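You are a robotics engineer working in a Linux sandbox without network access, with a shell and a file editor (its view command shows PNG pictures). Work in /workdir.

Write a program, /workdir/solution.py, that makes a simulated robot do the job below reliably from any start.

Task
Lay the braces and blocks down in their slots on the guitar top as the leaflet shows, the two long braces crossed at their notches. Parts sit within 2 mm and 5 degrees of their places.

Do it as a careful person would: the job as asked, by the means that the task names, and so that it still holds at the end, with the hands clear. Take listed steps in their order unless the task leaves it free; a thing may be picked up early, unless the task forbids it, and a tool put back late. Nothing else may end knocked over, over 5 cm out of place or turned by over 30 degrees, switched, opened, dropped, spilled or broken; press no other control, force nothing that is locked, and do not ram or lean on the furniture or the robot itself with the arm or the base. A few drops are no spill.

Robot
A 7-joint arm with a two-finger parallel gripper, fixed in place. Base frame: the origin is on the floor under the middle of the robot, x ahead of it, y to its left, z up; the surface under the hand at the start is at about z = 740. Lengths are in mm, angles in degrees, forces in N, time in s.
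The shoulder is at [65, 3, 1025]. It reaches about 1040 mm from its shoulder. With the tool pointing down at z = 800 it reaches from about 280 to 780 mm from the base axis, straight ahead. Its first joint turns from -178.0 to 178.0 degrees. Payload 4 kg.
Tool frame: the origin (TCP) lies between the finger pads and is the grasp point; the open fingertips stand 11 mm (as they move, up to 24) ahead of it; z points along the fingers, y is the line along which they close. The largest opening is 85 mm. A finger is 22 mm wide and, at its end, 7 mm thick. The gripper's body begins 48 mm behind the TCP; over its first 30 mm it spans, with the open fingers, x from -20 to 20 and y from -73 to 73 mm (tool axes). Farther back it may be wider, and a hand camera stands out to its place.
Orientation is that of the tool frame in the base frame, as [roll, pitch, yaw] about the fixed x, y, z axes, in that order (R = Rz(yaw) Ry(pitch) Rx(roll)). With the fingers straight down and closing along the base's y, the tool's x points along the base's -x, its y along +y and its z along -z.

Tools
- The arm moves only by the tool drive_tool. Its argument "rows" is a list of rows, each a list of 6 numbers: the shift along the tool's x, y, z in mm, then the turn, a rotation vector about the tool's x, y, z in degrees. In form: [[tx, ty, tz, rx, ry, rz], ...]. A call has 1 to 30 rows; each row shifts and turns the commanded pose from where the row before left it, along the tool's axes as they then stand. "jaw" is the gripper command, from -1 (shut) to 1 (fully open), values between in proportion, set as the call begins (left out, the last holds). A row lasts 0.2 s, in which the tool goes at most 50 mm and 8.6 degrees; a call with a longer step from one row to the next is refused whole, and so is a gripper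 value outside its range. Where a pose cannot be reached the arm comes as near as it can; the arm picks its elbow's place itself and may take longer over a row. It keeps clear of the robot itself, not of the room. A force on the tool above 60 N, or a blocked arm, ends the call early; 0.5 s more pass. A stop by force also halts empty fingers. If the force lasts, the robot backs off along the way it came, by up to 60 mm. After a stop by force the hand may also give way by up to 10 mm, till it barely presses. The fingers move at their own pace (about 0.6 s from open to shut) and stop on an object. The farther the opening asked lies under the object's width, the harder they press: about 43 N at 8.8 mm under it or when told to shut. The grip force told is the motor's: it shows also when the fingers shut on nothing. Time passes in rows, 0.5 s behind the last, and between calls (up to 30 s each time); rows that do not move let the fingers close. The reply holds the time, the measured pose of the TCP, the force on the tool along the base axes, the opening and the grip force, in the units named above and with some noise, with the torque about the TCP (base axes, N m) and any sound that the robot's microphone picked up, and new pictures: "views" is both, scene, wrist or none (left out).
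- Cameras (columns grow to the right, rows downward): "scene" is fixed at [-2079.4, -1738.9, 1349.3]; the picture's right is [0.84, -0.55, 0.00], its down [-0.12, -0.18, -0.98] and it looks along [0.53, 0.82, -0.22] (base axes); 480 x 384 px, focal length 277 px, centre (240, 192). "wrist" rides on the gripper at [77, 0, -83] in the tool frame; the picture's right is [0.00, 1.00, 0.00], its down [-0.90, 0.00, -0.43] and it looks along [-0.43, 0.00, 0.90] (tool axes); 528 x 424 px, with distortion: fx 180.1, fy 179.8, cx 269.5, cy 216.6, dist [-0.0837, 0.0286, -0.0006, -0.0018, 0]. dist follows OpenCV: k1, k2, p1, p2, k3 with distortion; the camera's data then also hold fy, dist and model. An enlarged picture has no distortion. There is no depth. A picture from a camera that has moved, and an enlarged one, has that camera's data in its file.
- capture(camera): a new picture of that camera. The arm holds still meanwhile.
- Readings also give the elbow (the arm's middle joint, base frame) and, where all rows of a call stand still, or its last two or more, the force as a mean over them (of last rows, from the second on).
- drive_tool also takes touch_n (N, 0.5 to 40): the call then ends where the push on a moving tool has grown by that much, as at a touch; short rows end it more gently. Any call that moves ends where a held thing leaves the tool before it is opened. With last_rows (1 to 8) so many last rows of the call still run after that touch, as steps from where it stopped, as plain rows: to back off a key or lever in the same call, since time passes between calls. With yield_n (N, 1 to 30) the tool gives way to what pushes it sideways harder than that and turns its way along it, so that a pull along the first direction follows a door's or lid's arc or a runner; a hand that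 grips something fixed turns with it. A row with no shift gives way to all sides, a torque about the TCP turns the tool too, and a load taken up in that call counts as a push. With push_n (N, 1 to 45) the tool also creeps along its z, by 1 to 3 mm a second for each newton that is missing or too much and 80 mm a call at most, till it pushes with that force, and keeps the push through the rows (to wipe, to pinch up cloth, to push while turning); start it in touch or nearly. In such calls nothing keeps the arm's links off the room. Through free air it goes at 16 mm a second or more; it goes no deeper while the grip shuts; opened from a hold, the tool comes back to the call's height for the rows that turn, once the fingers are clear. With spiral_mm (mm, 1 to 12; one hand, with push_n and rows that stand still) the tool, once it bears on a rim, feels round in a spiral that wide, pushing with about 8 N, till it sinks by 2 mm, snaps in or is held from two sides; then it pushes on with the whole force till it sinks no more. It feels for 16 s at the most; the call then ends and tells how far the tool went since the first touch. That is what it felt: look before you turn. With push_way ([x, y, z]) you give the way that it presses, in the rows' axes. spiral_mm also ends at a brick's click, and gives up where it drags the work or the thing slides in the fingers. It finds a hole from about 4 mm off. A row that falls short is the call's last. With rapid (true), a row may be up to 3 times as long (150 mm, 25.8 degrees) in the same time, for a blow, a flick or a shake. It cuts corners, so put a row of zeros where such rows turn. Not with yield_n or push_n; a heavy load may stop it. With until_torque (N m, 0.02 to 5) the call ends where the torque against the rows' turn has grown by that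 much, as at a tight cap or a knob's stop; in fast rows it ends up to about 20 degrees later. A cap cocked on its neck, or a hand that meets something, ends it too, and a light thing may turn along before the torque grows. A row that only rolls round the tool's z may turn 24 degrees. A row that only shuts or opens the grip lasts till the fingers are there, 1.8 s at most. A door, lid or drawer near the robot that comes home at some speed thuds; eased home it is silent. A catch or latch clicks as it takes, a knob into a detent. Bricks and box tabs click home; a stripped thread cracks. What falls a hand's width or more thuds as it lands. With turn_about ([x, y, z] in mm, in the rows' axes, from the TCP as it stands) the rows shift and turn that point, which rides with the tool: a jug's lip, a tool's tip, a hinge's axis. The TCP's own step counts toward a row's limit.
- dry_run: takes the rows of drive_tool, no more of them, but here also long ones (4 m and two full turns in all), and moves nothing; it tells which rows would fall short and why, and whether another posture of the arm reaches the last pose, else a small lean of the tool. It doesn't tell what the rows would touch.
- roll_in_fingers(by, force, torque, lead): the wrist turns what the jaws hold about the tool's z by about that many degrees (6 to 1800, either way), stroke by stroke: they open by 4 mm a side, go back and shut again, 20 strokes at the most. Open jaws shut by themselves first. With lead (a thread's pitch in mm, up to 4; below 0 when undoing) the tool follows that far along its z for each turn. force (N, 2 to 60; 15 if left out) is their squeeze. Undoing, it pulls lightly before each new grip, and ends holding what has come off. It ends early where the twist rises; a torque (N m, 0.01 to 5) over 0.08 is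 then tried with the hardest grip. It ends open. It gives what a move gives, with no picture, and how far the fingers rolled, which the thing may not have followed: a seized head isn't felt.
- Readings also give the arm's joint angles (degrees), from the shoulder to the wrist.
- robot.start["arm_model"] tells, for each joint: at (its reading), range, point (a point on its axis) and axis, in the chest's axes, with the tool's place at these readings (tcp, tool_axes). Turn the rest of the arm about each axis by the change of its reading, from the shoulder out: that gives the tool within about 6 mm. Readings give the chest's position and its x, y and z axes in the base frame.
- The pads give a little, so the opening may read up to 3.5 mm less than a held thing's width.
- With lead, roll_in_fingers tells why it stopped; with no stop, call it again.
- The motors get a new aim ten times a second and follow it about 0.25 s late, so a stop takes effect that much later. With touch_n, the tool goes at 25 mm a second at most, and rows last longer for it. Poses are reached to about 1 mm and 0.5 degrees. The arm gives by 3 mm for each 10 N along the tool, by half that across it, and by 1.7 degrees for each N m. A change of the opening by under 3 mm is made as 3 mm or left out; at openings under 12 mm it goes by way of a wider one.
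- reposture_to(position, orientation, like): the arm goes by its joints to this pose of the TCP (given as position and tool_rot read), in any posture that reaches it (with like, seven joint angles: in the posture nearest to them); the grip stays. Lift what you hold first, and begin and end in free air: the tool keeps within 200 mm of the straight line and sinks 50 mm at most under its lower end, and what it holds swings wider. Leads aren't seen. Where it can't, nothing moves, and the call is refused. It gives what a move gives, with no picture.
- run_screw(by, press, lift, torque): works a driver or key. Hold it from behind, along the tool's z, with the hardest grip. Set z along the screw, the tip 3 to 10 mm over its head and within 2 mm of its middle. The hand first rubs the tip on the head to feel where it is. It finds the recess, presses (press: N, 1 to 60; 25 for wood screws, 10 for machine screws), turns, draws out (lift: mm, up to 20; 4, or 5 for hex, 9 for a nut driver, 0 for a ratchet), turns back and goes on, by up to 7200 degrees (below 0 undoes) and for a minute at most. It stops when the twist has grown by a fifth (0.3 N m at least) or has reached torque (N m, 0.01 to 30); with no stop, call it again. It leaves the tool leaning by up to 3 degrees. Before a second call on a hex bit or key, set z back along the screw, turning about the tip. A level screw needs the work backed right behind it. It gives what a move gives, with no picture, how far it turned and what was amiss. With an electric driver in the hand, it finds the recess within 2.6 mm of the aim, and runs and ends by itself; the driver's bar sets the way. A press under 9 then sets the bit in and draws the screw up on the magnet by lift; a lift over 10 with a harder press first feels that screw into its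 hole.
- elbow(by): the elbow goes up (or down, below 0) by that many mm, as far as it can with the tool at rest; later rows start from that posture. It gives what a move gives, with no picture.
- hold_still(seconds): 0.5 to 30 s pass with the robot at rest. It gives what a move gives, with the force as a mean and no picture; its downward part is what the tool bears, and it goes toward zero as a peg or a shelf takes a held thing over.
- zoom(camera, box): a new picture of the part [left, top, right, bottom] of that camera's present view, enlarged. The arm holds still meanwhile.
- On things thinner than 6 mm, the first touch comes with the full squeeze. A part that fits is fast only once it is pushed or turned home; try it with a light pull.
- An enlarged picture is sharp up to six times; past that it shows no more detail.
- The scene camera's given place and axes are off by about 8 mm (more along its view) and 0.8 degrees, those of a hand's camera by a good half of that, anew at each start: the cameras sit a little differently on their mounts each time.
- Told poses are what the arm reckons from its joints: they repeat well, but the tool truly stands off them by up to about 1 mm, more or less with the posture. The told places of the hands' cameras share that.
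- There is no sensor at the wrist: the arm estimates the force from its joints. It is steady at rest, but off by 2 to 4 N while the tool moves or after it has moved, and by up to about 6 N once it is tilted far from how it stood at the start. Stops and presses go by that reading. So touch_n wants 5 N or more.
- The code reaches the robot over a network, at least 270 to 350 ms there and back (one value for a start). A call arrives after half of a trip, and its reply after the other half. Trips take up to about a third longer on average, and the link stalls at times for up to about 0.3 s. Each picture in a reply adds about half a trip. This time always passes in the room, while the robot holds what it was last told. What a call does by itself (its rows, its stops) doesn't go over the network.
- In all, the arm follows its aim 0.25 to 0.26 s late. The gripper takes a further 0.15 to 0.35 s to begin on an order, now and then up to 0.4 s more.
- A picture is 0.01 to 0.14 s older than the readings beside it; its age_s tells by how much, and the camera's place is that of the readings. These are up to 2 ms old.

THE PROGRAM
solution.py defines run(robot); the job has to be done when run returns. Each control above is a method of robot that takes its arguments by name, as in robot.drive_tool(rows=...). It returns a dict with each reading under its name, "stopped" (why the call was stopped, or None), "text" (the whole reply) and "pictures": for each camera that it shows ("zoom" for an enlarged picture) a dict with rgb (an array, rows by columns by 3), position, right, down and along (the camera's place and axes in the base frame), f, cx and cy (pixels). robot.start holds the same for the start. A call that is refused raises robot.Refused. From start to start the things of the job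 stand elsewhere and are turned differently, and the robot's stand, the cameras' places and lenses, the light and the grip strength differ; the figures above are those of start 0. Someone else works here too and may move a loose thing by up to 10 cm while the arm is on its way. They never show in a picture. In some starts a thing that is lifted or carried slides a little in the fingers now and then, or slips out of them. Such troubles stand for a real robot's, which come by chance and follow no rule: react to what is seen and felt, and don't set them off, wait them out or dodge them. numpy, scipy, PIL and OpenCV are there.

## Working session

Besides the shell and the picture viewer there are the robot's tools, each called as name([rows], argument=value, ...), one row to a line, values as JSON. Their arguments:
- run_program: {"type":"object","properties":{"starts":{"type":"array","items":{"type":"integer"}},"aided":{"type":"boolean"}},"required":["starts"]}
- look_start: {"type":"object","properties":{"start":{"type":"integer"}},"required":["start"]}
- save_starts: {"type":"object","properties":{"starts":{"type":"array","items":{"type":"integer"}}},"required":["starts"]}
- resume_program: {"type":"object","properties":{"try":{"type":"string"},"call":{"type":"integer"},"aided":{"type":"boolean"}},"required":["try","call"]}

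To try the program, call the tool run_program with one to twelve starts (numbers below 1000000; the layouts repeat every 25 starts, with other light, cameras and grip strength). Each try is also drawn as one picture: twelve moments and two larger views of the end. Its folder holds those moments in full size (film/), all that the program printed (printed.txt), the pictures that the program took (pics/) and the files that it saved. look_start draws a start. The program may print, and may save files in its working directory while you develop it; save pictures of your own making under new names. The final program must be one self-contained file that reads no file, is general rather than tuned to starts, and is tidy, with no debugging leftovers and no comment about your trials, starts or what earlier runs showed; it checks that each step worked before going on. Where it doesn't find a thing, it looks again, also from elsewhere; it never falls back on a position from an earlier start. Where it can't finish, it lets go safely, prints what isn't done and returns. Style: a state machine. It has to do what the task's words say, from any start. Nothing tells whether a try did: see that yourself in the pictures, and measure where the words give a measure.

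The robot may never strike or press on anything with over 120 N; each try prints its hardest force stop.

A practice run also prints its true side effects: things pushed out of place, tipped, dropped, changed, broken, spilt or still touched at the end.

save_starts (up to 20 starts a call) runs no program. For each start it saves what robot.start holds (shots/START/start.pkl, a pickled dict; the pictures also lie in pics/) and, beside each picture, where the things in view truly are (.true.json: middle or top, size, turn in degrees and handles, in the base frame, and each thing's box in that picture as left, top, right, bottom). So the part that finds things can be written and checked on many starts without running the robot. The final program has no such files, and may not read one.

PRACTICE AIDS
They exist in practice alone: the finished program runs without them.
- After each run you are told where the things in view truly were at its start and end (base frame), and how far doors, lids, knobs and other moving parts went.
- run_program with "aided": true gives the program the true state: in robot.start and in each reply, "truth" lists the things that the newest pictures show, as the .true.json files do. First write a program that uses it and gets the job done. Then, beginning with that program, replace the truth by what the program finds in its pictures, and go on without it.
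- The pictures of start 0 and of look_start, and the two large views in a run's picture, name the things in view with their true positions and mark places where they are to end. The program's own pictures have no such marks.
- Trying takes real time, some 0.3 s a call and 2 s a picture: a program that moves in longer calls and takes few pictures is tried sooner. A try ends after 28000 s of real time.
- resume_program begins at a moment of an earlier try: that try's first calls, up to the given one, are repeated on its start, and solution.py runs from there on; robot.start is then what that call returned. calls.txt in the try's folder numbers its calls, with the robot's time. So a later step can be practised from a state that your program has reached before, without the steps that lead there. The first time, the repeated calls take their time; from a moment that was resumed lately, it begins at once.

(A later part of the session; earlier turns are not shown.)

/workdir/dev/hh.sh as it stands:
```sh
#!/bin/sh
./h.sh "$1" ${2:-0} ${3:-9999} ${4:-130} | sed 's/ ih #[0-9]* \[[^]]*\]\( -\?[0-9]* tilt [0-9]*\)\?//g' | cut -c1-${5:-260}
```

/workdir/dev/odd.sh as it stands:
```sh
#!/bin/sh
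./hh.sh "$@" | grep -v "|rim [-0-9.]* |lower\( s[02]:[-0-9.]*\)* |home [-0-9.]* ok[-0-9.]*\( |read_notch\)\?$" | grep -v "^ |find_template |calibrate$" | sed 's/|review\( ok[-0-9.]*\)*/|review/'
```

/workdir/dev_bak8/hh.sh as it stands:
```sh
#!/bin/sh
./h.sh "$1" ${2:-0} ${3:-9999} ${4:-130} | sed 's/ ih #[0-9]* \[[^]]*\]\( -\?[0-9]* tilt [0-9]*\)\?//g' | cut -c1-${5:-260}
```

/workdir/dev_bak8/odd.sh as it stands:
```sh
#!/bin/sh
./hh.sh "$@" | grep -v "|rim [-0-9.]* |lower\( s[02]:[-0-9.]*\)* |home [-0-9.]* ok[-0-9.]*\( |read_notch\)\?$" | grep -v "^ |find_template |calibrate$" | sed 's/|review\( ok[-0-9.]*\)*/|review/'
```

run_program(starts=[26,36,37,40,41,42,43,44,45,46,47,48], aided=true)

```text
start 26: the program ran to its end; ended at 924 s after 531 calls; force stops 0; side effects: none; picture: runs/056_start26/film.png
truly, at the start (base frame, mm): long lower brace middle [417.0, 249.0, 748.0], turned 5.0 degrees; long upper brace middle [426.0, -274.0, 748.0], turned 2.0 degrees; thick brace middle [523.0, 414.0, 749.0], turned 180.0 degrees; tone bar middle [471.0, -330.0, 747.0], turned -174.0 degrees; tone bar middle [400.0, -245.0, 747.0], turned -1.0 degrees; short brace middle [305.0, -361.0, 745.0], turned -22.0 degrees; short brace middle [484.0, 297.0, 745.0], turned -28.0 degrees; short brace middle [581.0, -335.0, 745.0], turned 7.0 degrees; short brace middle [576.0, 297.0, 745.0], turned -17.0 degrees; short brace middle [652.0, -298.0, 745.0], turned 26.0 degrees; short brace middle [527.0, 359.0, 745.0], turned -3.0 degrees; flat strip middle [345.0, 401.0, 744.0], turned 0.0 degrees; neck block middle [719.0, -399.0, 760.0], turned 155.0 degrees; tail block middle [393.0, -523.0, 760.0], turned -79.0 degrees; bridge plate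 middle [318.0, 322.0, 752.0], turned -5.0 degrees; square cleat middle [521.0, -432.0, 743.0], turned 43.0 degrees
truly, at the end (base frame, mm): long lower brace middle [463.0, -26.0, 763.0], turned -48.0 degrees; long upper brace middle [442.0, -26.0, 763.0], turned -132.0 degrees; thick brace middle [454.0, 120.0, 764.0], turned -180.0 degrees; tone bar middle [471.0, -127.0, 762.0], turned 156.0 degrees; tone bar middle [448.0, -161.0, 762.0], turned -24.0 degrees; short brace middle [401.0, 84.0, 760.0], turned 90.0 degrees; short brace middle [505.0, 84.0, 760.0], turned 90.0 degrees; short brace middle [524.0, -39.0, 760.0], turned 42.0 degrees; short brace middle [557.0, -77.0, 760.0], turned 42.0 degrees; flat strip middle [453.0, 144.0, 759.0], turned 0.0 degrees; neck block middle [453.0, 171.0, 775.0], turned 180.0 degrees; tail block middle [453.0, -207.0, 775.0], turned 0.0 degrees; bridge plate middle [452.0, -80.0, 757.0], turned 0.0 degrees; square cleat middle [391.0, -181.0, 758.0], turned 45.0 degrees; bracing leaflet middle [762.0, -45.0, 873.0], turned -84.0 degrees; plate rest middle [318.0, 322.0, 745.0], turned -5.0 degrees
All braces and blocks lie in their slots.

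start 36: the program ran to its end; ended at 1387 s after 737 calls; force stops 0; side effects: none; picture: runs/056_start36/film.png
truly, at the start (base frame, mm): long lower brace middle [120.0, 618.0, 748.0], turned 43.0 degrees; long upper brace middle [509.0, 231.0, 748.0], turned 47.0 degrees; thick brace middle [160.0, 725.0, 749.0], turned 50.0 degrees; tone bar middle [291.0, 151.0, 747.0], turned -42.0 degrees; tone bar middle [494.0, 16.0, 747.0], turned -160.0 degrees; short brace middle [501.0, 161.0, 745.0], turned 19.0 degrees; short brace middle [625.0, 205.0, 745.0], turned 54.0 degrees; short brace middle [549.0, 199.0, 745.0], turned 80.0 degrees; short brace middle [105.0, 752.0, 745.0], turned 23.0 degrees; neck block middle [762.0, 236.0, 760.0], turned -43.0 degrees; tail block middle [558.0, 108.0, 760.0], turned 35.0 degrees; square cleat middle [451.0, 105.0, 743.0], turned -165.0 degrees; bracing leaflet middle [585.0, 594.0, 873.0], turned -44.0 degrees
truly, at the end (base frame, mm): long lower brace middle [310.0, 415.0, 763.0], turned -3.0 degrees; long upper brace middle [296.0, 400.0, 763.0], turned -87.0 degrees; thick brace middle [200.0, 511.0, 764.0], turned 45.0 degrees; tone bar middle [396.0, 310.0, 762.0], turned 21.0 degrees; tone bar middle [387.0, 350.0, 762.0], turned -159.0 degrees; short brace middle [189.0, 449.0, 760.0], turned 135.0 degrees; short brace middle [262.0, 523.0, 760.0], turned 135.0 degrees; short brace middle [363.0, 450.0, 760.0], turned 87.0 degrees; short brace middle [412.0, 445.0, 760.0], turned 87.0 degrees; flat strip middle [183.0, 529.0, 759.0], turned -135.0 degrees; neck block middle [163.0, 548.0, 775.0], turned 45.0 degrees; tail block middle [432.0, 280.0, 775.0], turned 45.0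 degrees; bridge plate middle [341.0, 370.0, 757.0], turned 45.0 degrees; square cleat middle [370.0, 255.0, 758.0], turned 180.0 degrees; bracing leaflet middle [585.0, 594.0, 873.0], turned -44.0 degrees; plate rest middle [-42.0, 568.0, 745.0], turned 26.0 degrees
All braces and blocks lie in their slots.

start 37: the program ran to its end; ended at 843 s after 478 calls; force stops 0; side effects: none; picture: runs/056_start37/film.png
truly, at the start (base frame, mm): long lower brace middle [140.0, 636.0, 748.0], turned 47.0 degrees; long upper brace middle [512.0, 195.0, 748.0], turned 48.0 degrees; thick brace middle [107.0, 672.0, 749.0], turned 47.0 degrees; tone bar middle [744.0, 210.0, 747.0], turned 172.0 degrees; tone bar middle [652.0, 384.0, 747.0], turned 111.0 degrees; short brace middle [444.0, 51.0, 745.0], turned 43.0 degrees; short brace middle [22.0, 675.0, 745.0], turned 63.0 degrees; short brace middle [76.0, 710.0, 745.0], turned 41.0 degrees; short brace middle [591.0, 213.0, 745.0], turned 62.0 degrees; short brace middle [152.0, 798.0, 745.0], turned 53.0 degrees; flat strip middle [60.0, 804.0, 744.0], turned -171.0 degrees; neck block middle [621.0, 100.0, 760.0], turned -119.0 degrees; tail block middle [626.0, 188.0, 760.0], turned -123.0 degrees; bridge plate middle [-51.0, 551.0, 752.0], turned 52.0 degrees; plate rest middle [-51.0, 551.0, 745.0], turned 52.0 degrees
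truly, at the end (base frame, mm): long lower brace middle [311.0, 415.0, 763.0], turned -3.0 degrees; long upper brace middle [296.0, 401.0, 763.0], turned -87.0 degrees; thick brace middle [201.0, 512.0, 764.0], turned 45.0 degrees; tone bar middle [388.0, 349.0, 762.0], turned -159.0 degrees; tone bar middle [396.0, 310.0, 762.0], turned 21.0 degrees; short brace middle [262.0, 523.0, 760.0], turned 135.0 degrees; short brace middle [188.0, 450.0, 760.0], turned 136.0 degrees; short brace middle [363.0, 449.0, 760.0], turned 87.0 degrees; short brace middle [262.0, 348.0, 760.0], turned 3.0 degrees; short brace middle [412.0, 445.0, 760.0], turned -93.0 degrees; short brace middle [266.0, 299.0, 760.0], turned 3.0 degrees; flat strip middle [183.0, 528.0, 759.0], turned -135.0 degrees; neck block middle [163.0, 548.0, 775.0], turned -135.0 degrees; tail block middle [432.0, 280.0, 775.0], turned -135.0 degrees; bridge plate middle [341.0, 370.0, 757.0], turned 45.0 degrees; square cleat middle [369.0, 254.0, 758.0], turned -90.0 degrees
All braces and blocks lie in their slots.

start 40: the program ran to its end; ended at 1370 s after 692 calls; force stops 0; side effects: none; picture: runs/056_start40/film.png
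truly, at the start (base frame, mm): long lower brace middle [172.0, 582.0, 748.0], turned 47.0 degrees; long upper brace middle [509.0, 200.0, 748.0], turned 45.0 degrees; tone bar middle [654.0, 29.0, 747.0], turned 70.0 degrees; tone bar middle [623.0, 235.0, 747.0], turned -144.0 degrees; short brace middle [532.0, 45.0, 745.0], turned 54.0 degrees; short brace middle [639.0, 145.0, 745.0], turned 73.0 degrees; short brace middle [672.0, 349.0, 745.0], turned 43.0 degrees; neck block middle [720.0, 115.0, 760.0], turned 161.0 degrees; tail block middle [525.0, 151.0, 760.0], turned 34.0 degrees; square cleat middle [708.0, 244.0, 743.0], turned -17.0 degrees
truly, at the end (base frame, mm): long lower brace middle [345.0, 379.0, 763.0], turned -3.0 degrees; long upper brace middle [331.0, 366.0, 763.0], turned -87.0 degrees; thick brace middle [236.0, 476.0, 764.0], turned 45.0 degrees; tone bar middle [431.0, 274.0, 762.0], turned 21.0 degrees; tone bar middle [422.0, 314.0, 762.0], turned -159.0 degrees; short brace middle [297.0, 313.0, 760.0], turned 2.0 degrees; short brace middle [447.0, 410.0, 760.0], turned 87.0 degrees; short brace middle [398.0, 413.0, 760.0], turned 87.0 degrees; short brace middle [301.0, 264.0, 760.0], turned 3.0 degrees; short brace middle [223.0, 414.0, 760.0], turned 135.0 degrees; short brace middle [297.0, 487.0, 760.0], turned 135.0 degrees; flat strip middle [219.0, 492.0, 759.0], turned 45.0 degrees; neck block middle [198.0, 512.0, 775.0], turned -135.0 degrees; tail block middle [466.0, 245.0, 775.0], turned 45.0 degrees; bridge plate middle [377.0, 335.0, 757.0], turned 45.0 degrees; square cleat middle [405.0, 220.0, 758.0], turned 0.0 degrees
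All braces and blocks lie in their slots.

start 41: the program ran to its end; ended at 880 s after 506 calls; force stops 0; side effects: none; picture: runs/056_start41/film.png
truly, at the start (base frame, mm): long lower brace middle [166.0, 531.0, 748.0], turned 43.0 degrees; long upper brace middle [538.0, 121.0, 748.0], turned 45.0 degrees; thick brace middle [175.0, 601.0, 749.0], turned 42.0 degrees; tone bar middle [636.0, -32.0, 747.0], turned -140.0 degrees; tone bar middle [732.0, 78.0, 747.0], turned -162.0 degrees; short brace middle [498.0, 18.0, 745.0], turned 69.0 degrees; short brace middle [570.0, 41.0, 745.0], turned 39.0 degrees; short brace middle [638.0, 76.0, 745.0], turned 73.0 degrees; neck block middle [761.0, 299.0, 760.0], turned 179.0 degrees; tail block middle [607.0, 147.0, 760.0], turned 40.0 degrees; square cleat middle [618.0, 262.0, 743.0], turned -56.0 degrees
truly, at the end (base frame, mm): long lower brace middle [381.0, 344.0, 763.0], turned -3.0 degrees; long upper brace middle [367.0, 329.0, 763.0], turned -87.0 degrees; thick brace middle [271.0, 441.0, 764.0], turned 45.0 degrees; tone bar middle [466.0, 239.0, 762.0], turned -159.0 degrees; tone bar middle [458.0, 278.0, 762.0], turned -159.0 degrees; short brace middle [336.0, 229.0, 760.0], turned 3.0 degrees; short brace middle [332.0, 278.0, 760.0], turned 3.0 degrees; short brace middle [332.0, 452.0, 760.0], turned 135.0 degrees; short brace middle [259.0, 379.0, 760.0], turned 135.0 degrees; short brace middle [433.0, 378.0, 760.0], turned 88.0 degrees; short brace middle [483.0, 374.0, 760.0], turned 87.0 degrees; flat strip middle [254.0, 457.0, 759.0], turned -135.0 degrees; neck block middle [233.0, 477.0, 775.0], turned -135.0 degrees; tail block middle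 [502.0, 209.0, 775.0], turned 45.0 degrees; bridge plate middle [412.0, 300.0, 757.0], turned 45.0 degrees; square cleat middle [439.0, 184.0, 758.0], turned 0.0 degrees
All braces and blocks lie in their slots.

start 42: the program ran to its end; ended at 865 s after 493 calls; force stops 0; side effects: none; picture: runs/056_start42/film.png
truly, at the start (base frame, mm): long lower brace middle [435.0, 311.0, 748.0], turned 1.0 degrees; long upper brace middle [434.0, -237.0, 748.0], turned 0.0 degrees; thick brace middle [496.0, 355.0, 749.0], turned 0.0 degrees; tone bar middle [465.0, -285.0, 747.0], turned 178.0 degrees; tone bar middle [748.0, -314.0, 747.0], turned 32.0 degrees; short brace middle [383.0, -332.0, 745.0], turned -10.0 degrees; short brace middle [427.0, 412.0, 745.0], turned -15.0 degrees; short brace middle [594.0, -281.0, 745.0], turned -22.0 degrees; short brace middle [509.0, 398.0, 745.0], turned 25.0 degrees; short brace middle [677.0, -216.0, 745.0], turned -6.0 degrees; short brace middle [605.0, 402.0, 745.0], turned 35.0 degrees; flat strip middle [528.0, 489.0, 744.0], turned 148.0 degrees; neck block middle [550.0, -380.0, 760.0], turned -164.0 degrees; tail block middle [458.0, -388.0, 760.0], turned -103.0 degrees; bridge plate middle [325.0, 385.0, 752.0], turned -11.0 degrees; square cleat middle [332.0, -312.0, 743.0], turned -68.0 degrees
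truly, at the end (base frame, mm): long lower brace middle [463.0, 24.0, 763.0], turned -48.0 degrees; long upper brace middle [442.0, 23.0, 763.0], turned -132.0 degrees; thick brace middle [454.0, 170.0, 764.0], turned 0.0 degrees; tone bar middle [470.0, -77.0, 761.0], turned 156.0 degrees; tone bar middle [448.0, -111.0, 762.0], turned -24.0 degrees; short brace middle [350.0, -27.0, 760.0], turned -42.0 degrees; short brace middle [556.0, -27.0, 760.0], turned 42.0 degrees; short brace middle [505.0, 135.0, 760.0], turned 90.0 degrees; short brace middle [525.0, 11.0, 760.0], turned 42.0 degrees; short brace middle [382.0, 11.0, 760.0], turned -42.0 degrees; short brace middle [401.0, 135.0, 760.0], turned 90.0 degrees; flat strip middle [453.0, 194.0, 759.0], turned -180.0 degrees; neck block middle [454.0, 222.0, 775.0], turned 180.0 degrees; tail block middle [453.0, -157.0, 775.0], turned 0.0 degrees; bridge plate middle [453.0, -30.0, 757.0], turned 0.0 degrees; square cleat middle [392.0, -131.0, 758.0], turned -45.0 degrees
All braces and blocks lie in their slots.

start 43: the program ran to its end; ended at 1004 s after 568 calls; force stops 0; side effects: none; picture: runs/056_start43/film.png
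truly, at the start (base frame, mm): long lower brace middle [435.0, 247.0, 748.0], turned 1.0 degrees; long upper brace middle [422.0, -293.0, 748.0], turned 12.0 degrees; thick brace middle [506.0, 284.0, 749.0], turned 0.0 degrees; tone bar middle [558.0, -418.0, 747.0], turned 12.0 degrees; tone bar middle [726.0, -249.0, 747.0], turned 143.0 degrees; short brace middle [364.0, -393.0, 745.0], turned 19.0 degrees; short brace middle [438.0, -375.0, 745.0], turned -2.0 degrees; short brace middle [542.0, 363.0, 745.0], turned 10.0 degrees; short brace middle [649.0, -366.0, 745.0], turned -31.0 degrees; short brace middle [682.0, 300.0, 745.0], turned -15.0 degrees; flat strip middle [617.0, 428.0, 744.0], turned -67.0 degrees; neck block middle [593.0, -530.0, 760.0], turned 45.0 degrees; tail block middle [409.0, -509.0, 760.0], turned 4.0 degrees; square cleat middle [442.0, -416.0, 743.0], turned -72.0 degrees
truly, at the end (base frame, mm): long lower brace middle [463.0, -26.0, 763.0], turned -48.0 degrees; long upper brace middle [443.0, -26.0, 763.0], turned -132.0 degrees; thick brace middle [454.0, 120.0, 764.0], turned 0.0 degrees; tone bar middle [449.0, -161.0, 761.0], turned -24.0 degrees; tone bar middle [471.0, -127.0, 762.0], turned 156.0 degrees; short brace middle [505.0, 85.0, 760.0], turned 90.0 degrees; short brace middle [523.0, -39.0, 760.0], turned 42.0 degrees; short brace middle [401.0, 86.0, 760.0], turned 90.0 degrees; short brace middle [556.0, -78.0, 760.0], turned -138.0 degrees; flat strip middle [454.0, 144.0, 759.0], turned -180.0 degrees; neck block middle [453.0, 172.0, 775.0], turned -180.0 degrees; tail block middle [452.0, -207.0, 775.0], turned 0.0 degrees; bridge plate middle [453.0, -80.0, 757.0], turned 0.0 degrees; square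 cleat middle [391.0, -181.0, 758.0], turned -135.0 degrees; bracing leaflet middle [784.0, 55.0, 873.0], turned -92.0 degrees; plate rest middle [328.0, 325.0, 745.0], turned -6.0 degrees
All braces and blocks lie in their slots.

start 44: the program ran to its end; ended at 854 s after 480 calls; force stops 0; side effects: none; picture: runs/056_start44/film.png
truly, at the start (base frame, mm): long lower brace middle [202.0, 626.0, 748.0], turned 41.0 degrees; long upper brace middle [610.0, 238.0, 748.0], turned 53.0 degrees; thick brace middle [187.0, 672.0, 749.0], turned 45.0 degrees; tone bar middle [611.0, 454.0, 747.0], turned -50.0 degrees; short brace middle [65.0, 660.0, 745.0], turned 56.0 degrees; short brace middle [114.0, 648.0, 745.0], turned 48.0 degrees; short brace middle [671.0, 206.0, 745.0], turned 46.0 degrees; short brace middle [166.0, 742.0, 745.0], turned 73.0 degrees; flat strip middle [112.0, 843.0, 744.0], turned 15.0 degrees; neck block middle [734.0, 191.0, 760.0], turned 139.0 degrees; tail block middle [644.0, 130.0, 760.0], turned 41.0 degrees; bridge plate middle [26.0, 583.0, 752.0], turned 51.0 degrees; plate rest middle [26.0, 583.0, 745.0], turned 51.0 degrees
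truly, at the end (base frame, mm): long lower brace middle [381.0, 415.0, 763.0], turned -3.0 degrees; long upper brace middle [367.0, 400.0, 763.0], turned -87.0 degrees; thick brace middle [271.0, 512.0, 764.0], turned 45.0 degrees; tone bar middle [458.0, 349.0, 762.0], turned 21.0 degrees; tone bar middle [467.0, 309.0, 762.0], turned 21.0 degrees; short brace middle [260.0, 449.0, 760.0], turned 135.0 degrees; short brace middle [333.0, 523.0, 760.0], turned 135.0 degrees; short brace middle [483.0, 445.0, 760.0], turned 87.0 degrees; short brace middle [434.0, 450.0, 760.0], turned 87.0 degrees; flat strip middle [254.0, 528.0, 759.0], turned 45.0 degrees; neck block middle [234.0, 548.0, 775.0], turned -135.0 degrees; tail block middle [503.0, 280.0, 775.0], turned 45.0 degrees; bridge plate middle [412.0, 370.0, 757.0], turned 45.0 degrees; square cleat middle [440.0, 255.0, 758.0], turned 0.0 degrees; bracing leaflet middle [559.0, 697.0, 873.0], turned -44.0 degrees; plate rest middle [26.0, 583.0, 745.0], turned 51.0 degrees
All braces and blocks lie in their slots.

start 45: the program ran to its end; ended at 828 s after 441 calls; force stops 1, the hardest at 60 N; side effects: none; picture: runs/056_start45/film.png
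truly, at the start (base frame, mm): long lower brace middle [580.0, 390.0, 748.0], turned -4.0 degrees; long upper brace middle [523.0, -115.0, 748.0], turned -2.0 degrees; thick brace middle [641.0, 431.0, 749.0], turned -1.0 degrees; tone bar middle [829.0, -156.0, 747.0], turned -54.0 degrees; tone bar middle [515.0, -328.0, 747.0], turned -169.0 degrees; short brace middle [443.0, -177.0, 745.0], turned 18.0 degrees; short brace middle [584.0, -178.0, 745.0], turned 23.0 degrees; short brace middle [604.0, 512.0, 745.0], turned 22.0 degrees; short brace middle [657.0, -230.0, 745.0], turned 21.0 degrees; short brace middle [682.0, 475.0, 745.0], turned -26.0 degrees; flat strip middle [661.0, 577.0, 744.0], turned 22.0 degrees; neck block middle [627.0, -380.0, 760.0], turned 29.0 degrees; tail block middle [590.0, -258.0, 760.0], turned -40.0 degrees; square cleat middle [499.0, -251.0, 743.0], turned -120.0 degrees
truly, at the end (base frame, mm): long lower brace middle [580.0, 390.0, 748.0], turned -4.0 degrees; long upper brace middle [523.0, -115.0, 748.0], turned -2.0 degrees; thick brace middle [641.0, 431.0, 749.0], turned -1.0 degrees; tone bar middle [829.0, -156.0, 747.0], turned -54.0 degrees; tone bar middle [515.0, -328.0, 747.0], turned -169.0 degrees; short brace middle [443.0, -177.0, 745.0], turned 18.0 degrees; short brace middle [465.0, 520.0, 745.0], turned -32.0 degrees; short brace middle [584.0, -178.0, 745.0], turned 23.0 degrees; short brace middle [504.0, 465.0, 745.0], turned 60.0 degrees; short brace middle [657.0, -230.0, 745.0], turned 21.0 degrees; short brace middle [682.0, 475.0, 745.0], turned -26.0 degrees; flat strip middle [553.0, 294.0, 759.0], turned 0.0 degrees; neck block middle [627.0, -380.0, 760.0], turned 29.0 degrees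; tail block middle [590.0, -258.0, 760.0], turned -40.0 degrees; bridge plate middle [405.0, 454.0, 752.0], turned 0.0 degrees; square cleat middle [526.0, -393.0, 743.0], turned 58.0 degrees
Not finished: the square cleat would not go into slot 2. Not laid: square cleat, bridge plate, short brace, short brace, short brace, short brace, short brace, short brace, thick brace, tone bar, tone bar, long lower brace, long upper brace, tail block, neck block

start 46: the program ran to its end; ended at 1382 s after 702 calls; force stops 0; side effects: none; picture: runs/056_start46/film.png
truly, at the start (base frame, mm): long lower brace middle [530.0, 337.0, 748.0], turned -2.0 degrees; long upper brace middle [496.0, -168.0, 748.0], turned -1.0 degrees; thick brace middle [548.0, 373.0, 749.0], turned 3.0 degrees; tone bar middle [370.0, -273.0, 747.0], turned -112.0 degrees; tone bar middle [674.0, -386.0, 747.0], turned 136.0 degrees; short brace middle [454.0, -215.0, 745.0], turned 22.0 degrees; short brace middle [342.0, 368.0, 745.0], turned -27.0 degrees; short brace middle [442.0, -263.0, 745.0], turned -34.0 degrees; short brace middle [567.0, 456.0, 745.0], turned 4.0 degrees; short brace middle [644.0, -209.0, 745.0], turned 3.0 degrees; short brace middle [733.0, 394.0, 745.0], turned -16.0 degrees; flat strip middle [621.0, 575.0, 744.0], turned 13.0 degrees; neck block middle [710.0, -285.0, 760.0], turned 18.0 degrees; tail block middle [602.0, -307.0, 760.0], turned -172.0 degrees; bridge plate middle [367.0, 423.0, 752.0], turned 26.0 degrees; square cleat middle [475.0, -306.0, 743.0], turned -51.0 degrees
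truly, at the end (base frame, mm): long lower brace middle [512.0, 74.0, 763.0], turned -48.0 degrees; long upper brace middle [492.0, 74.0, 763.0], turned -132.0 degrees; thick brace middle [503.0, 220.0, 764.0], turned 0.0 degrees; tone bar middle [498.0, -61.0, 762.0], turned -24.0 degrees; tone bar middle [521.0, -27.0, 762.0], turned 156.0 degrees; short brace middle [574.0, 61.0, 760.0], turned 42.0 degrees; short brace middle [399.0, 23.0, 760.0], turned -42.0 degrees; short brace middle [451.0, 185.0, 760.0], turned 90.0 degrees; short brace middle [431.0, 61.0, 760.0], turned -42.0 degrees; short brace middle [555.0, 185.0, 760.0], turned 91.0 degrees; short brace middle [606.0, 23.0, 760.0], turned 42.0 degrees; flat strip middle [503.0, 244.0, 759.0], turned 0.0 degrees; neck block middle [503.0, 272.0, 775.0], turned 0.0 degrees; tail block middle [503.0, -107.0, 775.0], turned 180.0 degrees; bridge plate middle [503.0, 20.0, 757.0], turned 0.0 degrees; square cleat middle [441.0, -81.0, 758.0], turned -45.0 degrees
All braces and blocks lie in their slots.

start 47: the program ran to its end; ended at 1383 s after 732 calls; force stops 0; side effects: none; picture: runs/056_start47/film.png
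truly, at the start (base frame, mm): long lower brace middle [556.0, 287.0, 748.0], turned 0.0 degrees; long upper brace middle [477.0, -245.0, 748.0], turned -7.0 degrees; thick brace middle [578.0, 346.0, 749.0], turned -3.0 degrees; tone bar middle [372.0, -195.0, 747.0], turned -2.0 degrees; tone bar middle [400.0, -481.0, 747.0], turned 9.0 degrees; short brace middle [422.0, -301.0, 745.0], turned 10.0 degrees; short brace middle [395.0, 419.0, 745.0], turned -20.0 degrees; short brace middle [466.0, -341.0, 745.0], turned -8.0 degrees; short brace middle [496.0, 393.0, 745.0], turned 24.0 degrees; short brace middle [684.0, -341.0, 745.0], turned -14.0 degrees; short brace middle [636.0, 415.0, 745.0], turned 35.0 degrees; flat strip middle [536.0, 461.0, 744.0], turned 25.0 degrees; neck block middle [751.0, -399.0, 760.0], turned -147.0 degrees; tail block middle [512.0, -446.0, 760.0], turned -67.0 degrees; bridge plate middle [383.0, 340.0, 752.0], turned 5.0 degrees; square cleat middle [636.0, -366.0, 743.0], turned -2.0 degrees
truly, at the end (base frame, mm): long lower brace middle [513.0, 25.0, 763.0], turned -48.0 degrees; long upper brace middle [493.0, 25.0, 763.0], turned -132.0 degrees; thick brace middle [504.0, 170.0, 764.0], turned 0.0 degrees; tone bar middle [499.0, -111.0, 762.0], turned -24.0 degrees; tone bar middle [521.0, -77.0, 762.0], turned -24.0 degrees; short brace middle [399.0, -27.0, 760.0], turned -42.0 degrees; short brace middle [606.0, -26.0, 760.0], turned 42.0 degrees; short brace middle [574.0, 11.0, 760.0], turned 42.0 degrees; short brace middle [432.0, 11.0, 760.0], turned -42.0 degrees; short brace middle [555.0, 134.0, 760.0], turned 90.0 degrees; short brace middle [451.0, 135.0, 760.0], turned 90.0 degrees; flat strip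 middle [503.0, 194.0, 759.0], turned 0.0 degrees; neck block middle [503.0, 222.0, 775.0], turned -180.0 degrees; tail block middle [503.0, -157.0, 775.0], turned 0.0 degrees; bridge plate middle [503.0, -30.0, 757.0], turned 0.0 degrees; square cleat middle [441.0, -131.0, 758.0], turned -45.0 degrees
All braces and blocks lie in their slots.

start 48: the program ran to its end; ended at 1226 s after 663 calls; force stops 0; side effects: none; picture: runs/056_start48/film.png
truly, at the start (base frame, mm): long lower brace middle [263.0, 592.0, 748.0], turned 45.0 degrees; long upper brace middle [627.0, 203.0, 748.0], turned 46.0 degrees; thick brace middle [291.0, 676.0, 749.0], turned 43.0 degrees; tone bar middle [480.0, 75.0, 747.0], turned 156.0 degrees; tone bar middle [820.0, 189.0, 747.0], turned -124.0 degrees; short brace middle [158.0, 568.0, 745.0], turned 50.0 degrees; short brace middle [669.0, 296.0, 745.0], turned 44.0 degrees; short brace middle [129.0, 669.0, 745.0], turned 12.0 degrees; short brace middle [729.0, 229.0, 745.0], turned 58.0 degrees; short brace middle [320.0, 758.0, 745.0], turned 41.0 degrees; neck block middle [751.0, 24.0, 760.0], turned 59.0 degrees; tail block middle [659.0, 32.0, 760.0], turned -126.0 degrees; bridge plate middle [93.0, 497.0, 752.0], turned 25.0 degrees; square cleat middle [584.0, 35.0, 743.0], turned 46.0 degrees; plate rest middle [93.0, 497.0, 745.0], turned 25.0 degrees
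truly, at the end (base frame, mm): long lower brace middle [416.0, 379.0, 763.0], turned -3.0 degrees; long upper brace middle [402.0, 365.0, 763.0], turned -87.0 degrees; thick brace middle [306.0, 476.0, 764.0], turned 45.0 degrees; tone bar middle [493.0, 314.0, 762.0], turned -159.0 degrees; tone bar middle [502.0, 275.0, 762.0], turned -159.0 degrees; short brace middle [372.0, 263.0, 760.0], turned 3.0 degrees; short brace middle [295.0, 414.0, 760.0], turned 135.0 degrees; short brace middle [468.0, 414.0, 760.0], turned 87.0 degrees; short brace middle [368.0, 487.0, 760.0], turned 135.0 degrees; short brace middle [518.0, 410.0, 760.0], turned 87.0 degrees; short brace middle [368.0, 313.0, 760.0], turned 3.0 degrees; flat strip middle [289.0, 493.0, 759.0], turned -135.0 degrees; neck block middle [269.0, 513.0, 775.0], turned 45.0 degrees; tail block middle [537.0, 245.0, 775.0], turned -135.0 degrees; bridge plate middle [448.0, 335.0, 757.0], turned 45.0 degrees; square cleat middle [476.0, 219.0, 758.0], turned 0.0 degrees
All braces and blocks lie in their slots.
```

```bash
cd /workdir/dev; ./odd.sh 056_start45 | cut -c1-220 | head -50
```

```text
43 level 739.9018031384024 [-1.15 0.94 2.8 -0.11 -0.27 -0.07] |survey
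66 found 16 [] #1 |make_room look 0.99 #2 grip 6.8 |set_down 0.0 |make_room look 1.0 #3 grip 16.0 |set_down -0.4
175 SLOT 1 square cleat cost 0.1 [29, 17, 0, 0] lay [180. 0. -0] look 1.0 #8 grip 16.8
193 TROUBLE stopped in row 13: the held thing left the tool |survey
228 found 14 [] #10 |search round #12 strays [squar, 3954, 0.98, squar, 39
271 clear square cleat [-22. -154. 19. 0. 0. 48] [29. 17. 0. 0] look 1.0 #13 |feel_ground grip 16.8 |set_down 0.1
307 examined [square cleat, [0, 0, 1], [0, 0, -0]] #14 |review
332 SLOT 1 square cleat cost 0.1 [29, 17, 0, 0] lay [180. 0. 0] look 0.99 #16 grip 0.0
354 examined [square cleat, [0, 0, 1], [-8, -15, 0]] #17
354 SLOT 1 square cleat cost 0.1 [29, 17, 0, 0] lay [-180. 0. -0] look 0.99 #18 grip 0.0
376 examined [square cleat, [0, 0, 1], [-8, -20, -0]] #19 |make_room |push look 0.98 #20 -0.3
399 examined [square cleat, [0, 0, 1], [-2, 1, 0]] #21
399 SLOT 1 square cleat cost 0.1 [29, 17, 0, 0] lay [180. 0. 0] look 0.99 #22 grip 0.0
420 examined [square cleat, [0, 0, 1], [-2, -9, 0]] #23
420 SLOT 1 square cleat cost 0.1 [29, 17, 0, 0] lay [180. 0. -0] look 0.99 #24 grip 0.0
442 examined [square cleat, [0, 0, 1], [-5, -16, -0]] #25 |make_room |push look 0.99 #26 -0.2
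465 examined [square cleat, [0, 0, 1], [-2, 1, 0]] #27
465 SLOT 1 square cleat cost 0.1 [29, 17, 0, 0] lay [180. 0. 0] look 0.99 #28 grip 0.0
487 examined [square cleat, [0, 0, 1], [-3, -10, -0]] #29
487 SLOT 1 square cleat cost 0.1 [29, 17, 0, 0] lay [-180. 0. 0] look 0.99 #30 grip 0.0
508 examined [square cleat, [0, 0, 1], [-5, -15, 0]] #31 |make_room |push look 0.99 #32 -0.4
532 examined [square cleat, [0, 0, 1], [-2, 0, -0]] #33
532 SLOT 1 square cleat cost 0.1 [29, 17, 0, 0] lay [-180. 0. 0] look 0.99 #34 grip 0.0
552 examined [square cleat, [0, 0, 1], [-4, -13, 0]] #35
552 SLOT 1 square cleat cost 0.2 [29, 17, 0, 0] lay [180. 0. -0] look 0.99 #36 grip 0.0
574 examined [square cleat, [0, 0, 1], [-3, -7, 0]] #37 |make_room |push look 0.99 #38 -0.4
596 examined [square cleat, [0, 0, 1], [-2, 0, -0]] #39
596 SLOT 1 square cleat cost 0.1 [29, 17, 0, 0] lay [180. 0. 0] look 0.98 #40 grip 0.0
618 examined [square cleat, [0, 0, 1], [-6, -15, 0]] #41
618 SLOT 1 square cleat cost 0.2 [29, 17, 0, 0] lay [180. 0. -0] look 0.99 #42 grip 0.0
640 examined [square cleat, [0, 0, 1], [-3, -13, 0]] #43 |make_room look 0.99 #44 grip 16.8 |set_down -0.1
665 SLOT 1 square cleat cost 0.2 [29, 17, 0, 0] lay [180. -0. 0] look 0.99 #45 grip 0.0
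686 examined [square cleat, [0, 0, 1], [-10, -17, -0]] #46
686 SLOT 1 square cleat cost 0.2 [29, 17, 0, 0] lay [180. 0. -0] look 1.0 #47 grip 0.0
707 examined [square cleat, [0, 0, 1], [-8, -20, 0]] #48 |make_room look 0.99 #49 grip 16.8 |set_down -0.2
732 SLOT 1 square cleat cost 0.2 [29, 17, 0, 0] lay [180. -0. 0] look 0.99 #50 grip 0.0
754 examined [square cleat, [0, 0, 1], [-8, -17, -0]] #51
754 SLOT 1 square cleat cost 0.2 [29, 17, 0, 0] lay [180. 0. 0] look 0.99 #52 grip 0.0
776 examined [square cleat, [0, 0, 1], [-8, -20, 0]] #53 |make_room look 0.99 #54 grip 16.8 |set_down -0.0
801 SLOT 1 square cleat cost 0.1 [29, 17, 0, 0] lay [180. -0. 0] look 1.0 #55 grip 0.0
820 examined [square cleat, [0, 0, 1], [-7, -15, -0]] #56
820 SLOT 1 square cleat cost 0.1 [29, 17, 0, 0] lay [180. 0. 0]
```

```bash
cd /workdir/dev; for s in 26 36 37 40 41 42 43 44 46 47 48; do echo "== $s"; ./odd.sh 056_start$s | grep -v "level \|notch \[\|found 16 \[\] #1$\|examined \[[a-z ]*, \[0, 0, 1\]\|long upper brace cost.*cross s0:[0-9.]* s0:[0-9.]* |lower s0:[0-9.]* s0:[-0-9.]* |home\|bridge plate cost.*|lower [0-9.]* |home [-0-9.]* ok" | sed 's/ cost [0-9.]* \[[^]]*\] lay \[[^]]*\]//; s/ look [0-9.]* #[0-9]*//g' | cut -c1-190; done
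```

```text
== 26
119 SLOT 1 square cleat grip 0.0
142 SLOT 1 square cleat grip 0.0
562 SLOT 10 tone bar grip 8.1 |rim -0.2 |lower s0:1.3 s0:0.3 |home -0.1 ok-0.4 |make_room grip 8.8 |set_down -0.0 |make_room |push -0.0
846 SLOT 15 neck block grip 28.1 |rim -0.7 |lower s0:2.1 s0:0.3 |home -0.1 ok-1.4 |review check [0.51 1. 0.17] 1.0 wrong 0 64 slot 4 end 2.9 5 ok-0.5 ok-0.0 ok-0.7 ok-0.1 ok0.1
== 36
127 SLOT 1 square cleat grip 0.0
151 examined [] #7 |survey
177 found 15 [square 1.00] #8
314 SLOT 4 short brace grip 6.8
333 TROUBLE stopped in row 16: the held thing left the tool |survey
366 found 11 [] #24 |search round #26 strays [short, 5239, 1.0, short, 523
410 clear short brace [90. 108. 19. 0. -0. 86] [19. 7. 0. 0] |feel_ground grip 6.8 |set_down 0.0
577 SLOT 6 short brace grip 6.8 |rim -3.5 |lift_off |rim 3.4 -0.9 |lower 3.9 |home 2.5 2.6 2.6 2.5 round #43 strays [short, 1307, 0.91, short, 13
661 clear short brace [66. -25. 17. -4. 4. 42] [19. 7. 0. 0] |feel_ground grip 6.8 |set_down 0.1
769 SLOT 7 short brace grip 6.8 |rim 1.2 -4.2 |lift_off |set_down 0.2
905 SLOT 9 thick brace grip 12.1 |rim -3.5 |lift_off |rim 3.5 -9.4 |lift_off |set_down 0.1
959 SLOT 9 thick brace grip 12.1 |rim 1.4 -12.4 |lift_off |set_down -0.2
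1047 SLOT 10 tone bar grip 7.9 |rim -0.3 |lower s0:3.8 s2:3.9 s4:1.4 s0:0.5 |home 0.1 ok-0.1
1303 SLOT 15 neck block grip 27.9 |rim -0.5 |lower s0:1.3 s0:0.6 |home 0.2 ok-1.2 |review check [0.79 0.79 0.26] 1.0 wrong 0 56 slot 4 end 4.6 5 ok-0.4 ok0.2 ok-0.7 ok0.1 ok0.4 
== 37
63 found 16 [] #1 |make_room grip 16.0 |set_down -2.0
320 SLOT 5 short brace grip 6.7 |rim 1.9 -0.4 |lower s0:2.8 s2:2.4 s0:0.8 |home 0.1 ok-0.7
772 SLOT 15 neck block grip 28.0 |rim -0.6 |lower s0:1.2 s0:0.1 |home 0.3 ok-1.1 |review |finish
== 40
388 SLOT 7 short brace grip 6.9 |rim 1.7 -1.2 |lower s0:3.2 s2:3.5 s4:2.0 s0:0.8 |home 0.1 ok-1.1
574 SLOT 11 tone bar grip 8.0 |rim 1.2 -0.6 |lower s0:3.1 s2:2.4 s0:0.7 |home -0.2 ok0.3 |read_notch
674 SLOT 13 long upper brace grip 8.8 |cross s0:13.3 s0:7.0 s2:5.4 |lower s0:2.4 s0:2.2 s2:1.9 s4:1.9 s5:1.8 s6:1.4 s0:3.2 s2:2.5 s0:2.5 s2:2.5 s4:2.1 s5:1.9 s6:0.6 |home 3.5 3.3 3.4 3.2 rou
841 clear long lower brace [-11. -9. 18. 0. -1. 48] [21. 9. 0. 0] |home 3.3 3.2 3.4 3.4 round #60 strays [long , 6466, 0.98, long , 64
893 clear long lower brace [-11. -9. 18. 0. -1. 48] [21. 9. 0. 0] |feel_ground grip 9.2 |set_down -4.1
979 clear long lower brace [6. -8. 21. 29. 69. 116] [30. 18. 0. 0] |feel_ground grip 18.1 |set_down 1.4
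1019 examined [long lower brace, [0, 1, -0], [0, 4, -0]] #67 |review |read_notch
1087 clear long lower brace [14. 217. 11. -0. 14. -179] [23. 11. 0. 0] |feel_ground grip 9.2 |set_down -1.7
1289 SLOT 15 neck block grip 28.0 |rim -0.4 |lower s0:1.3 s0:0.2 |home -0.1 ok-0.8 |review check [-0.47 -0.84 0.19] 1.0 wrong 0 69 slot 4 end 3.7 5 ok-0.1 ok0.0 ok-0.3 ok-0.2 ok0.
== 41
426 SLOT 8 short brace grip 0.0
448 examined [] #35 |survey
473 found 8 [short 1.00] #36
706 SLOT 13 long upper brace grip 9.2 |cross s0:14.0 s0:5.2 |lower s0:3.0 s2:1.3 s0:0.0 |home 0.1 ok0.0
803 SLOT 15 neck block grip 28.1 |rim -0.3 |lower s0:1.8 s0:0.3 |home 0.1 ok-1.0 |review check [0.04 -0.44 -0.09] 1.0 wrong 0 58 slot 4 end 2.9 5 ok0.3 ok1.3 ok0.5 ok1.3 ok1.8
== 42
563 SLOT 11 tone bar grip 8.1 |set_down -0.2
784 SLOT 15 neck block grip 28.1 |rim -0.7 |lower s0:1.9 s0:0.5 |home 0.1 ok-1.2 |review check [-2.01 -1.08 0.16] 0.99 wrong 25 75 slot 4 end 6.8 5 ok-0.7 ok1.3 ok-0.8 ok0.8 ok0.4 
== 43
121 SLOT 1 square cleat grip 0.0
147 SLOT 1 square cleat grip 16.7 |rim -0.6
171 TROUBLE nothing was felt |survey
202 found 14 [] #11 |search round #13 strays [squar, 2577, 0.85, squar, 25
243 clear square cleat [-62. -164. 17. -7. 16. 133] [30. 18. 0. 0] |feel_ground grip 16.7 |set_down 0.0
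901 SLOT 15 neck block cost 1.0 [67, 55, 10, 0] move [-90. 10. 0] grip 54.8 |set_down -0.2
926 SLOT 15 neck block grip 27.9 |rim -0.3 |lower s0:1.3 s0:0.1 |home -0.0 ok-1.2 |review check [0.52 0.67 0.15] 0.99 wrong 0 63 slot 4 end 2.5 5 ok0.6 ok0.1 ok0.3 ok0.2 ok-0.1 o
== 44
64 found 16 [] #1 |make_room grip 16.5 |set_down -2.4
775 SLOT 15 neck block grip 27.9 |rim 0.0 |lower s0:1.3 s0:0.4 |home 0.2 ok-1.2 |review check [1.03 0.56 0.4 ] 0.99 wrong 4 57 slot 4 end 4.9 5 ok-0.1 ok0.7 ok-0.7 ok0.4 ok0.7 ok0.
== 46
66 found 15 [] #1 |survey
109 found 16 [short 1.00] #2
118 SLOT 0 flat strip cost 4.1 [28, 16, 10, 0] move [0. 10. -0] grip 16.0 |set_down -0.4
233 SLOT 2 bridge plate grip 21.9 |lower 3.4 |home 2.4 2.4 |nudge -0.0
275 nudge [0.34 -0.01 -0.96 0.4 0.4 -0. ] [-0.2, 0.1, 0.2] 0.2
283 nudge [0.76 -0.02 -1.06 -0.3 0.1 0. ] [-0.3, -0.8, 0.5] -0.0
291 nudge [0.4 0.42 -0.76 0.2 0. 0. ] [-0.5, 0.2, -0.2] 0.1
300 nudge [0.2 -0.14 -0.86 -0.2 0.1 0. ] [0.2, -2.5, 0.0] |home 0.2 ok0.4
778 SLOT 13 long upper brace grip 9.2 |cross s0:13.0 s0:6.7 |lower s0:4.6 s2:3.6 s4:2.9 s5:2.9 s6:1.9 s0:1.1 s2:1.1 s4:0.8 |home 3.4 3.3 3.4 3.4 round #62 strays [long , 6176, 0.99, long , 6
909 clear long lower brace [-9. -8. 21. -0. -1. 47] [21. 9. 0. 0] |feel_ground grip 9.2 |set_down 0.4
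994 clear long lower brace [13. -7. 21. -31. -72. 115] [30. 18. 0. 0] |feel_ground grip 17.7 |set_down 1.6
1034 examined [long lower brace, [0, -1, -0], [-1, -3, -0]] #69 |review |read_notch
1104 clear long lower brace [83. -211. 12. 0. 2. 180] [21. 9. 0. 0] |feel_ground grip 9.2 |set_down -0.8
1306 SLOT 15 neck block grip 28.1 |rim -0.1 |lower s0:2.0 s0:0.3 |home 0.2 ok-1.2 |review |finish
== 47
121 SLOT 1 square cleat grip 16.8
137 TROUBLE stopped in row 1: the held thing left the tool |survey
169 found 15 [square 1.00] #8
628 SLOT 11 tone bar cost 3.1 [20, 8, 0, 0] move [-0. -0. -0] grip 7.9 |set_down -0.2
747 SLOT 13 long upper brace grip 8.8
766 TROUBLE stopped in row 5: the held thing left the tool |survey
804 found 3 [long l 1.00] #63
850 found 3 [long l 1.00] #67
937 clear long lower brace [-10. -9. 15. -1. -1. 48] [21. 9. 0. 0] |home -0.0 check [0.13 -0.1 -0.08] 0.97 wrong 7 1039 slot 13 end 3.5 2 round #76 strays [long , 4616, 0.9, long , 461
973 clear long lower brace [-11. -9. 15. -1. -1. 48] [21. 9. 0. 0] |feel_ground grip 8.8 |set_down -0.7
1106 clear long lower brace [-10. -8. 15. -1. -1. 48] [21. 9. 0. 0] |feel_ground grip 8.8 |set_down -0.4
1234 SLOT 14 tail block grip 14.8 |rim -0.5 |lower s0:1.5 s0:0.3 |home -0.1 ok-1.4 |make_room grip 54.8 |set_down -0.2
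1308 SLOT 15 neck block grip 28.1 |rim -0.5 |lower s0:1.9 s0:0.1 |home -0.0 ok-1.2 |review |finish
== 48
244 SLOT 4 short brace grip 6.7 |rim -1.1 |lower s0:1.9 s0:0.4 |home 0.3 check [0.03 -0.89 7.31] 0.95 wrong 0 1876 slot 4 end 5.8 2 round #22 strays [short, 4287, 1.0, short, 428
301 clear short brace [52. 104. 22. 66. 75. 75] [58. 46. 0. 0] |feel_ground grip 45.9 |set_down 0.3
335 examined [short brace, [0, 1, -0], [0, -1, -0]] #24 |review
489 SLOT 7 short brace grip 6.7 |rim -0.1 |lower s0:1.8 s0:0.3 |home 0.4 ok-2.5 |stand_up grip 45.9 |set_down -0.2
579 examined [short brace, [0, -1, -0], [-12, -3, -2]] #43 |stand_up grip 45.9 |set_down 2.9 1.3
626 examined [short brace, [0, 1, -0], [9, -8, -2]] #45 |stand_up grip 45.9 |set_down 0.5
799 SLOT 11 tone bar grip 8.1 |rim -4.0 |lift_off |rim 3.2 -1.3 |lower 3.8 |home 2.1 1.4 -0.2 ok0.6 |read_notch
1010 SLOT 15 neck block grip 28.0 |rim
1032 TROUBLE stopped in row 4: the held thing left the tool |survey
1062 found 0 [] #82 |search round #84 strays [neck , 32405, 0.99, neck , 3
1102 clear neck block [-8. 200. 19. 0. 0. -4] [40. 28. 0. 0] |feel_ground grip 28.0 |set_down 0.2
1156 SLOT 15 neck block grip 28.0 |rim -0.2 |lower s0:1.1 s0:-0.0 |home 0.3 ok-1.0 |review |finish
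```

```bash
cd /workdir/dev; grep -A9 "SLOT 1 " ../runs/056_start45/log.txt | grep "down\|grip \|look" | cut -c1-110 | head -24; grep "touch" ../runs/056_start45/log.txt | sed -n 7,16p | cut -c1-100; echo; for r in ../runs/05[346]*; do grep -A9 "SLOT 1 " $r/log.txt | grep "down \|  grip " | awk -v r=$(basename $r) '/down/{gsub(/[][]/," "); z=$5} /grip/{if($3<5||1) printf "%s:%s/%s ", substr(r,10), z, $3}'; done | fold -w 200
```

```text
 179.9    look [-0.51 -0.17 -0.4 ] 1.0  #8
 187.3    down [-0.48 -0.56  0.29  0.   -0.3   0.39] None 
 187.3 state grip 
 189.1    grip 16.8 40.8 [-1.6, 0.0, 0.4] 
 335.9    look [-0.59 -0.2  -0.08] 0.99  #16
 343.2    down [-0.5   0.2  -0.29 -0.1   0.   -0.11] None 
 343.2 state grip 
 345.2    grip 0.0 32.6 [-1.7, 1.7, 2.6] 
 357.4    look [0.23 0.16 0.12] 0.99  #18
 364.8    down [0.08 0.06 0.09 0.1  0.   0.11] None 
 364.8 state grip 
 366.8    grip 0.0 32.9 [-0.7, -1.9, 3.5] 
 401.3    look [0.14 0.19 0.01] 0.99  #22
 408.8    down [ 0.02  0.41  0.17  0.   -0.3   0.  ] None 
 408.8 state grip 
 410.6    grip 0.0 30.7 [0.4, 2.5, 4.9] 
 423.0    look [ 0.1   0.18 -0.12] 0.99  #24
 430.2    down [-0.13  0.58 -0.52  0.2   0.    0.35] None 
 430.2 state grip 
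 432.3    grip 0.0 32.8 [-0.9, 0.9, 2.0] 
 468.2    look [-0.06  0.18  0.07] 0.99  #28
 475.5    down [ 0.06  0.31  0.38 -0.2   0.2  -0.  ] None 
 475.5 state grip 
 477.8    grip 0.0 30.9 [-2.8, 0.2, 3.7] 
 454.8    touch [ 0.51  0.29  0.21  0.   -0.2   0.01] [-1.8, 1.2, 0.5] 
 521.2    touch [-0.15 -0.59  0.4   0.1   0.    0.08] [-1.6, 1.1, 2.1] 
 586.5    touch [ 0.06 -0.24  0.39  0.    0.3  -0.04] [-1.2, 2.2, 1.1] 
 660.6    touch [ 1.13  0.02  0.15  0.2  -0.   -0.27] [-0.6, 1.0, -0.9] 
 727.4    touch [ 0.59 -0.18  0.22 -0.2   0.2   0.13] [-0.9, 1.2, -1.1] 
 795.9    touch [ 1.18 -0.17  0.04  0.1   0.2   0.13] [-1.8, 1.6, 0.0] 

1:-0.83/16.8 11:-0.51/16.9 12:-0.3/16.7 16:0.8/16.7 17:0.71/16.7 19:0.06/16.8 21:0.32/16.7 22:0.19/16.8 23:-0.05/16.7 24:-0.15/16.8 25:0.6/17.0 27:-0.16/16.7 28:0.07/16.6 29:-0.01/16.8 30:-0.05/16.8 3
1:0.31/16.7 32:-0.3/0.0 32:0.14/16.9 33:0.04/16.8 33:0.21/16.8 33:-0.31/16.8 34:-0.12/16.8 35:-0.28/16.7 35:-0.44/16.7 38:0.52/17.3 39:0.11/16.8 26:-0.25/0.0 26:-0.58/0.0 26:0.04/16.9 36:0.08/0.0 36:-
0.44/16.7 37:0.2/16.8 40:-0.13/16.8 41:0.17/16.7 42:-0.19/16.8 43:-0.44/0.0 43:-0.02/16.7 43:0.21/16.7 44:-0.32/16.7 45:0.29/16.8 45:-0.29/0.0 45:0.09/0.0 45:0.17/0.0 45:-0.52/0.0 45:0.38/0.0 45:0.31/
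0.0 45:0.15/0.0 45:-0.48/0.0 45:0.17/0.0 45:-0.01/0.0 45:-0.87/0.0 45:-0.03/0.0 45:0.8/0.0 45:-0.25/0.0 45:-0.12/0.0 46:0.15/16.8 47:-0.39/16.8 47:0.04/16.8 48:-0.65/16.8 
```

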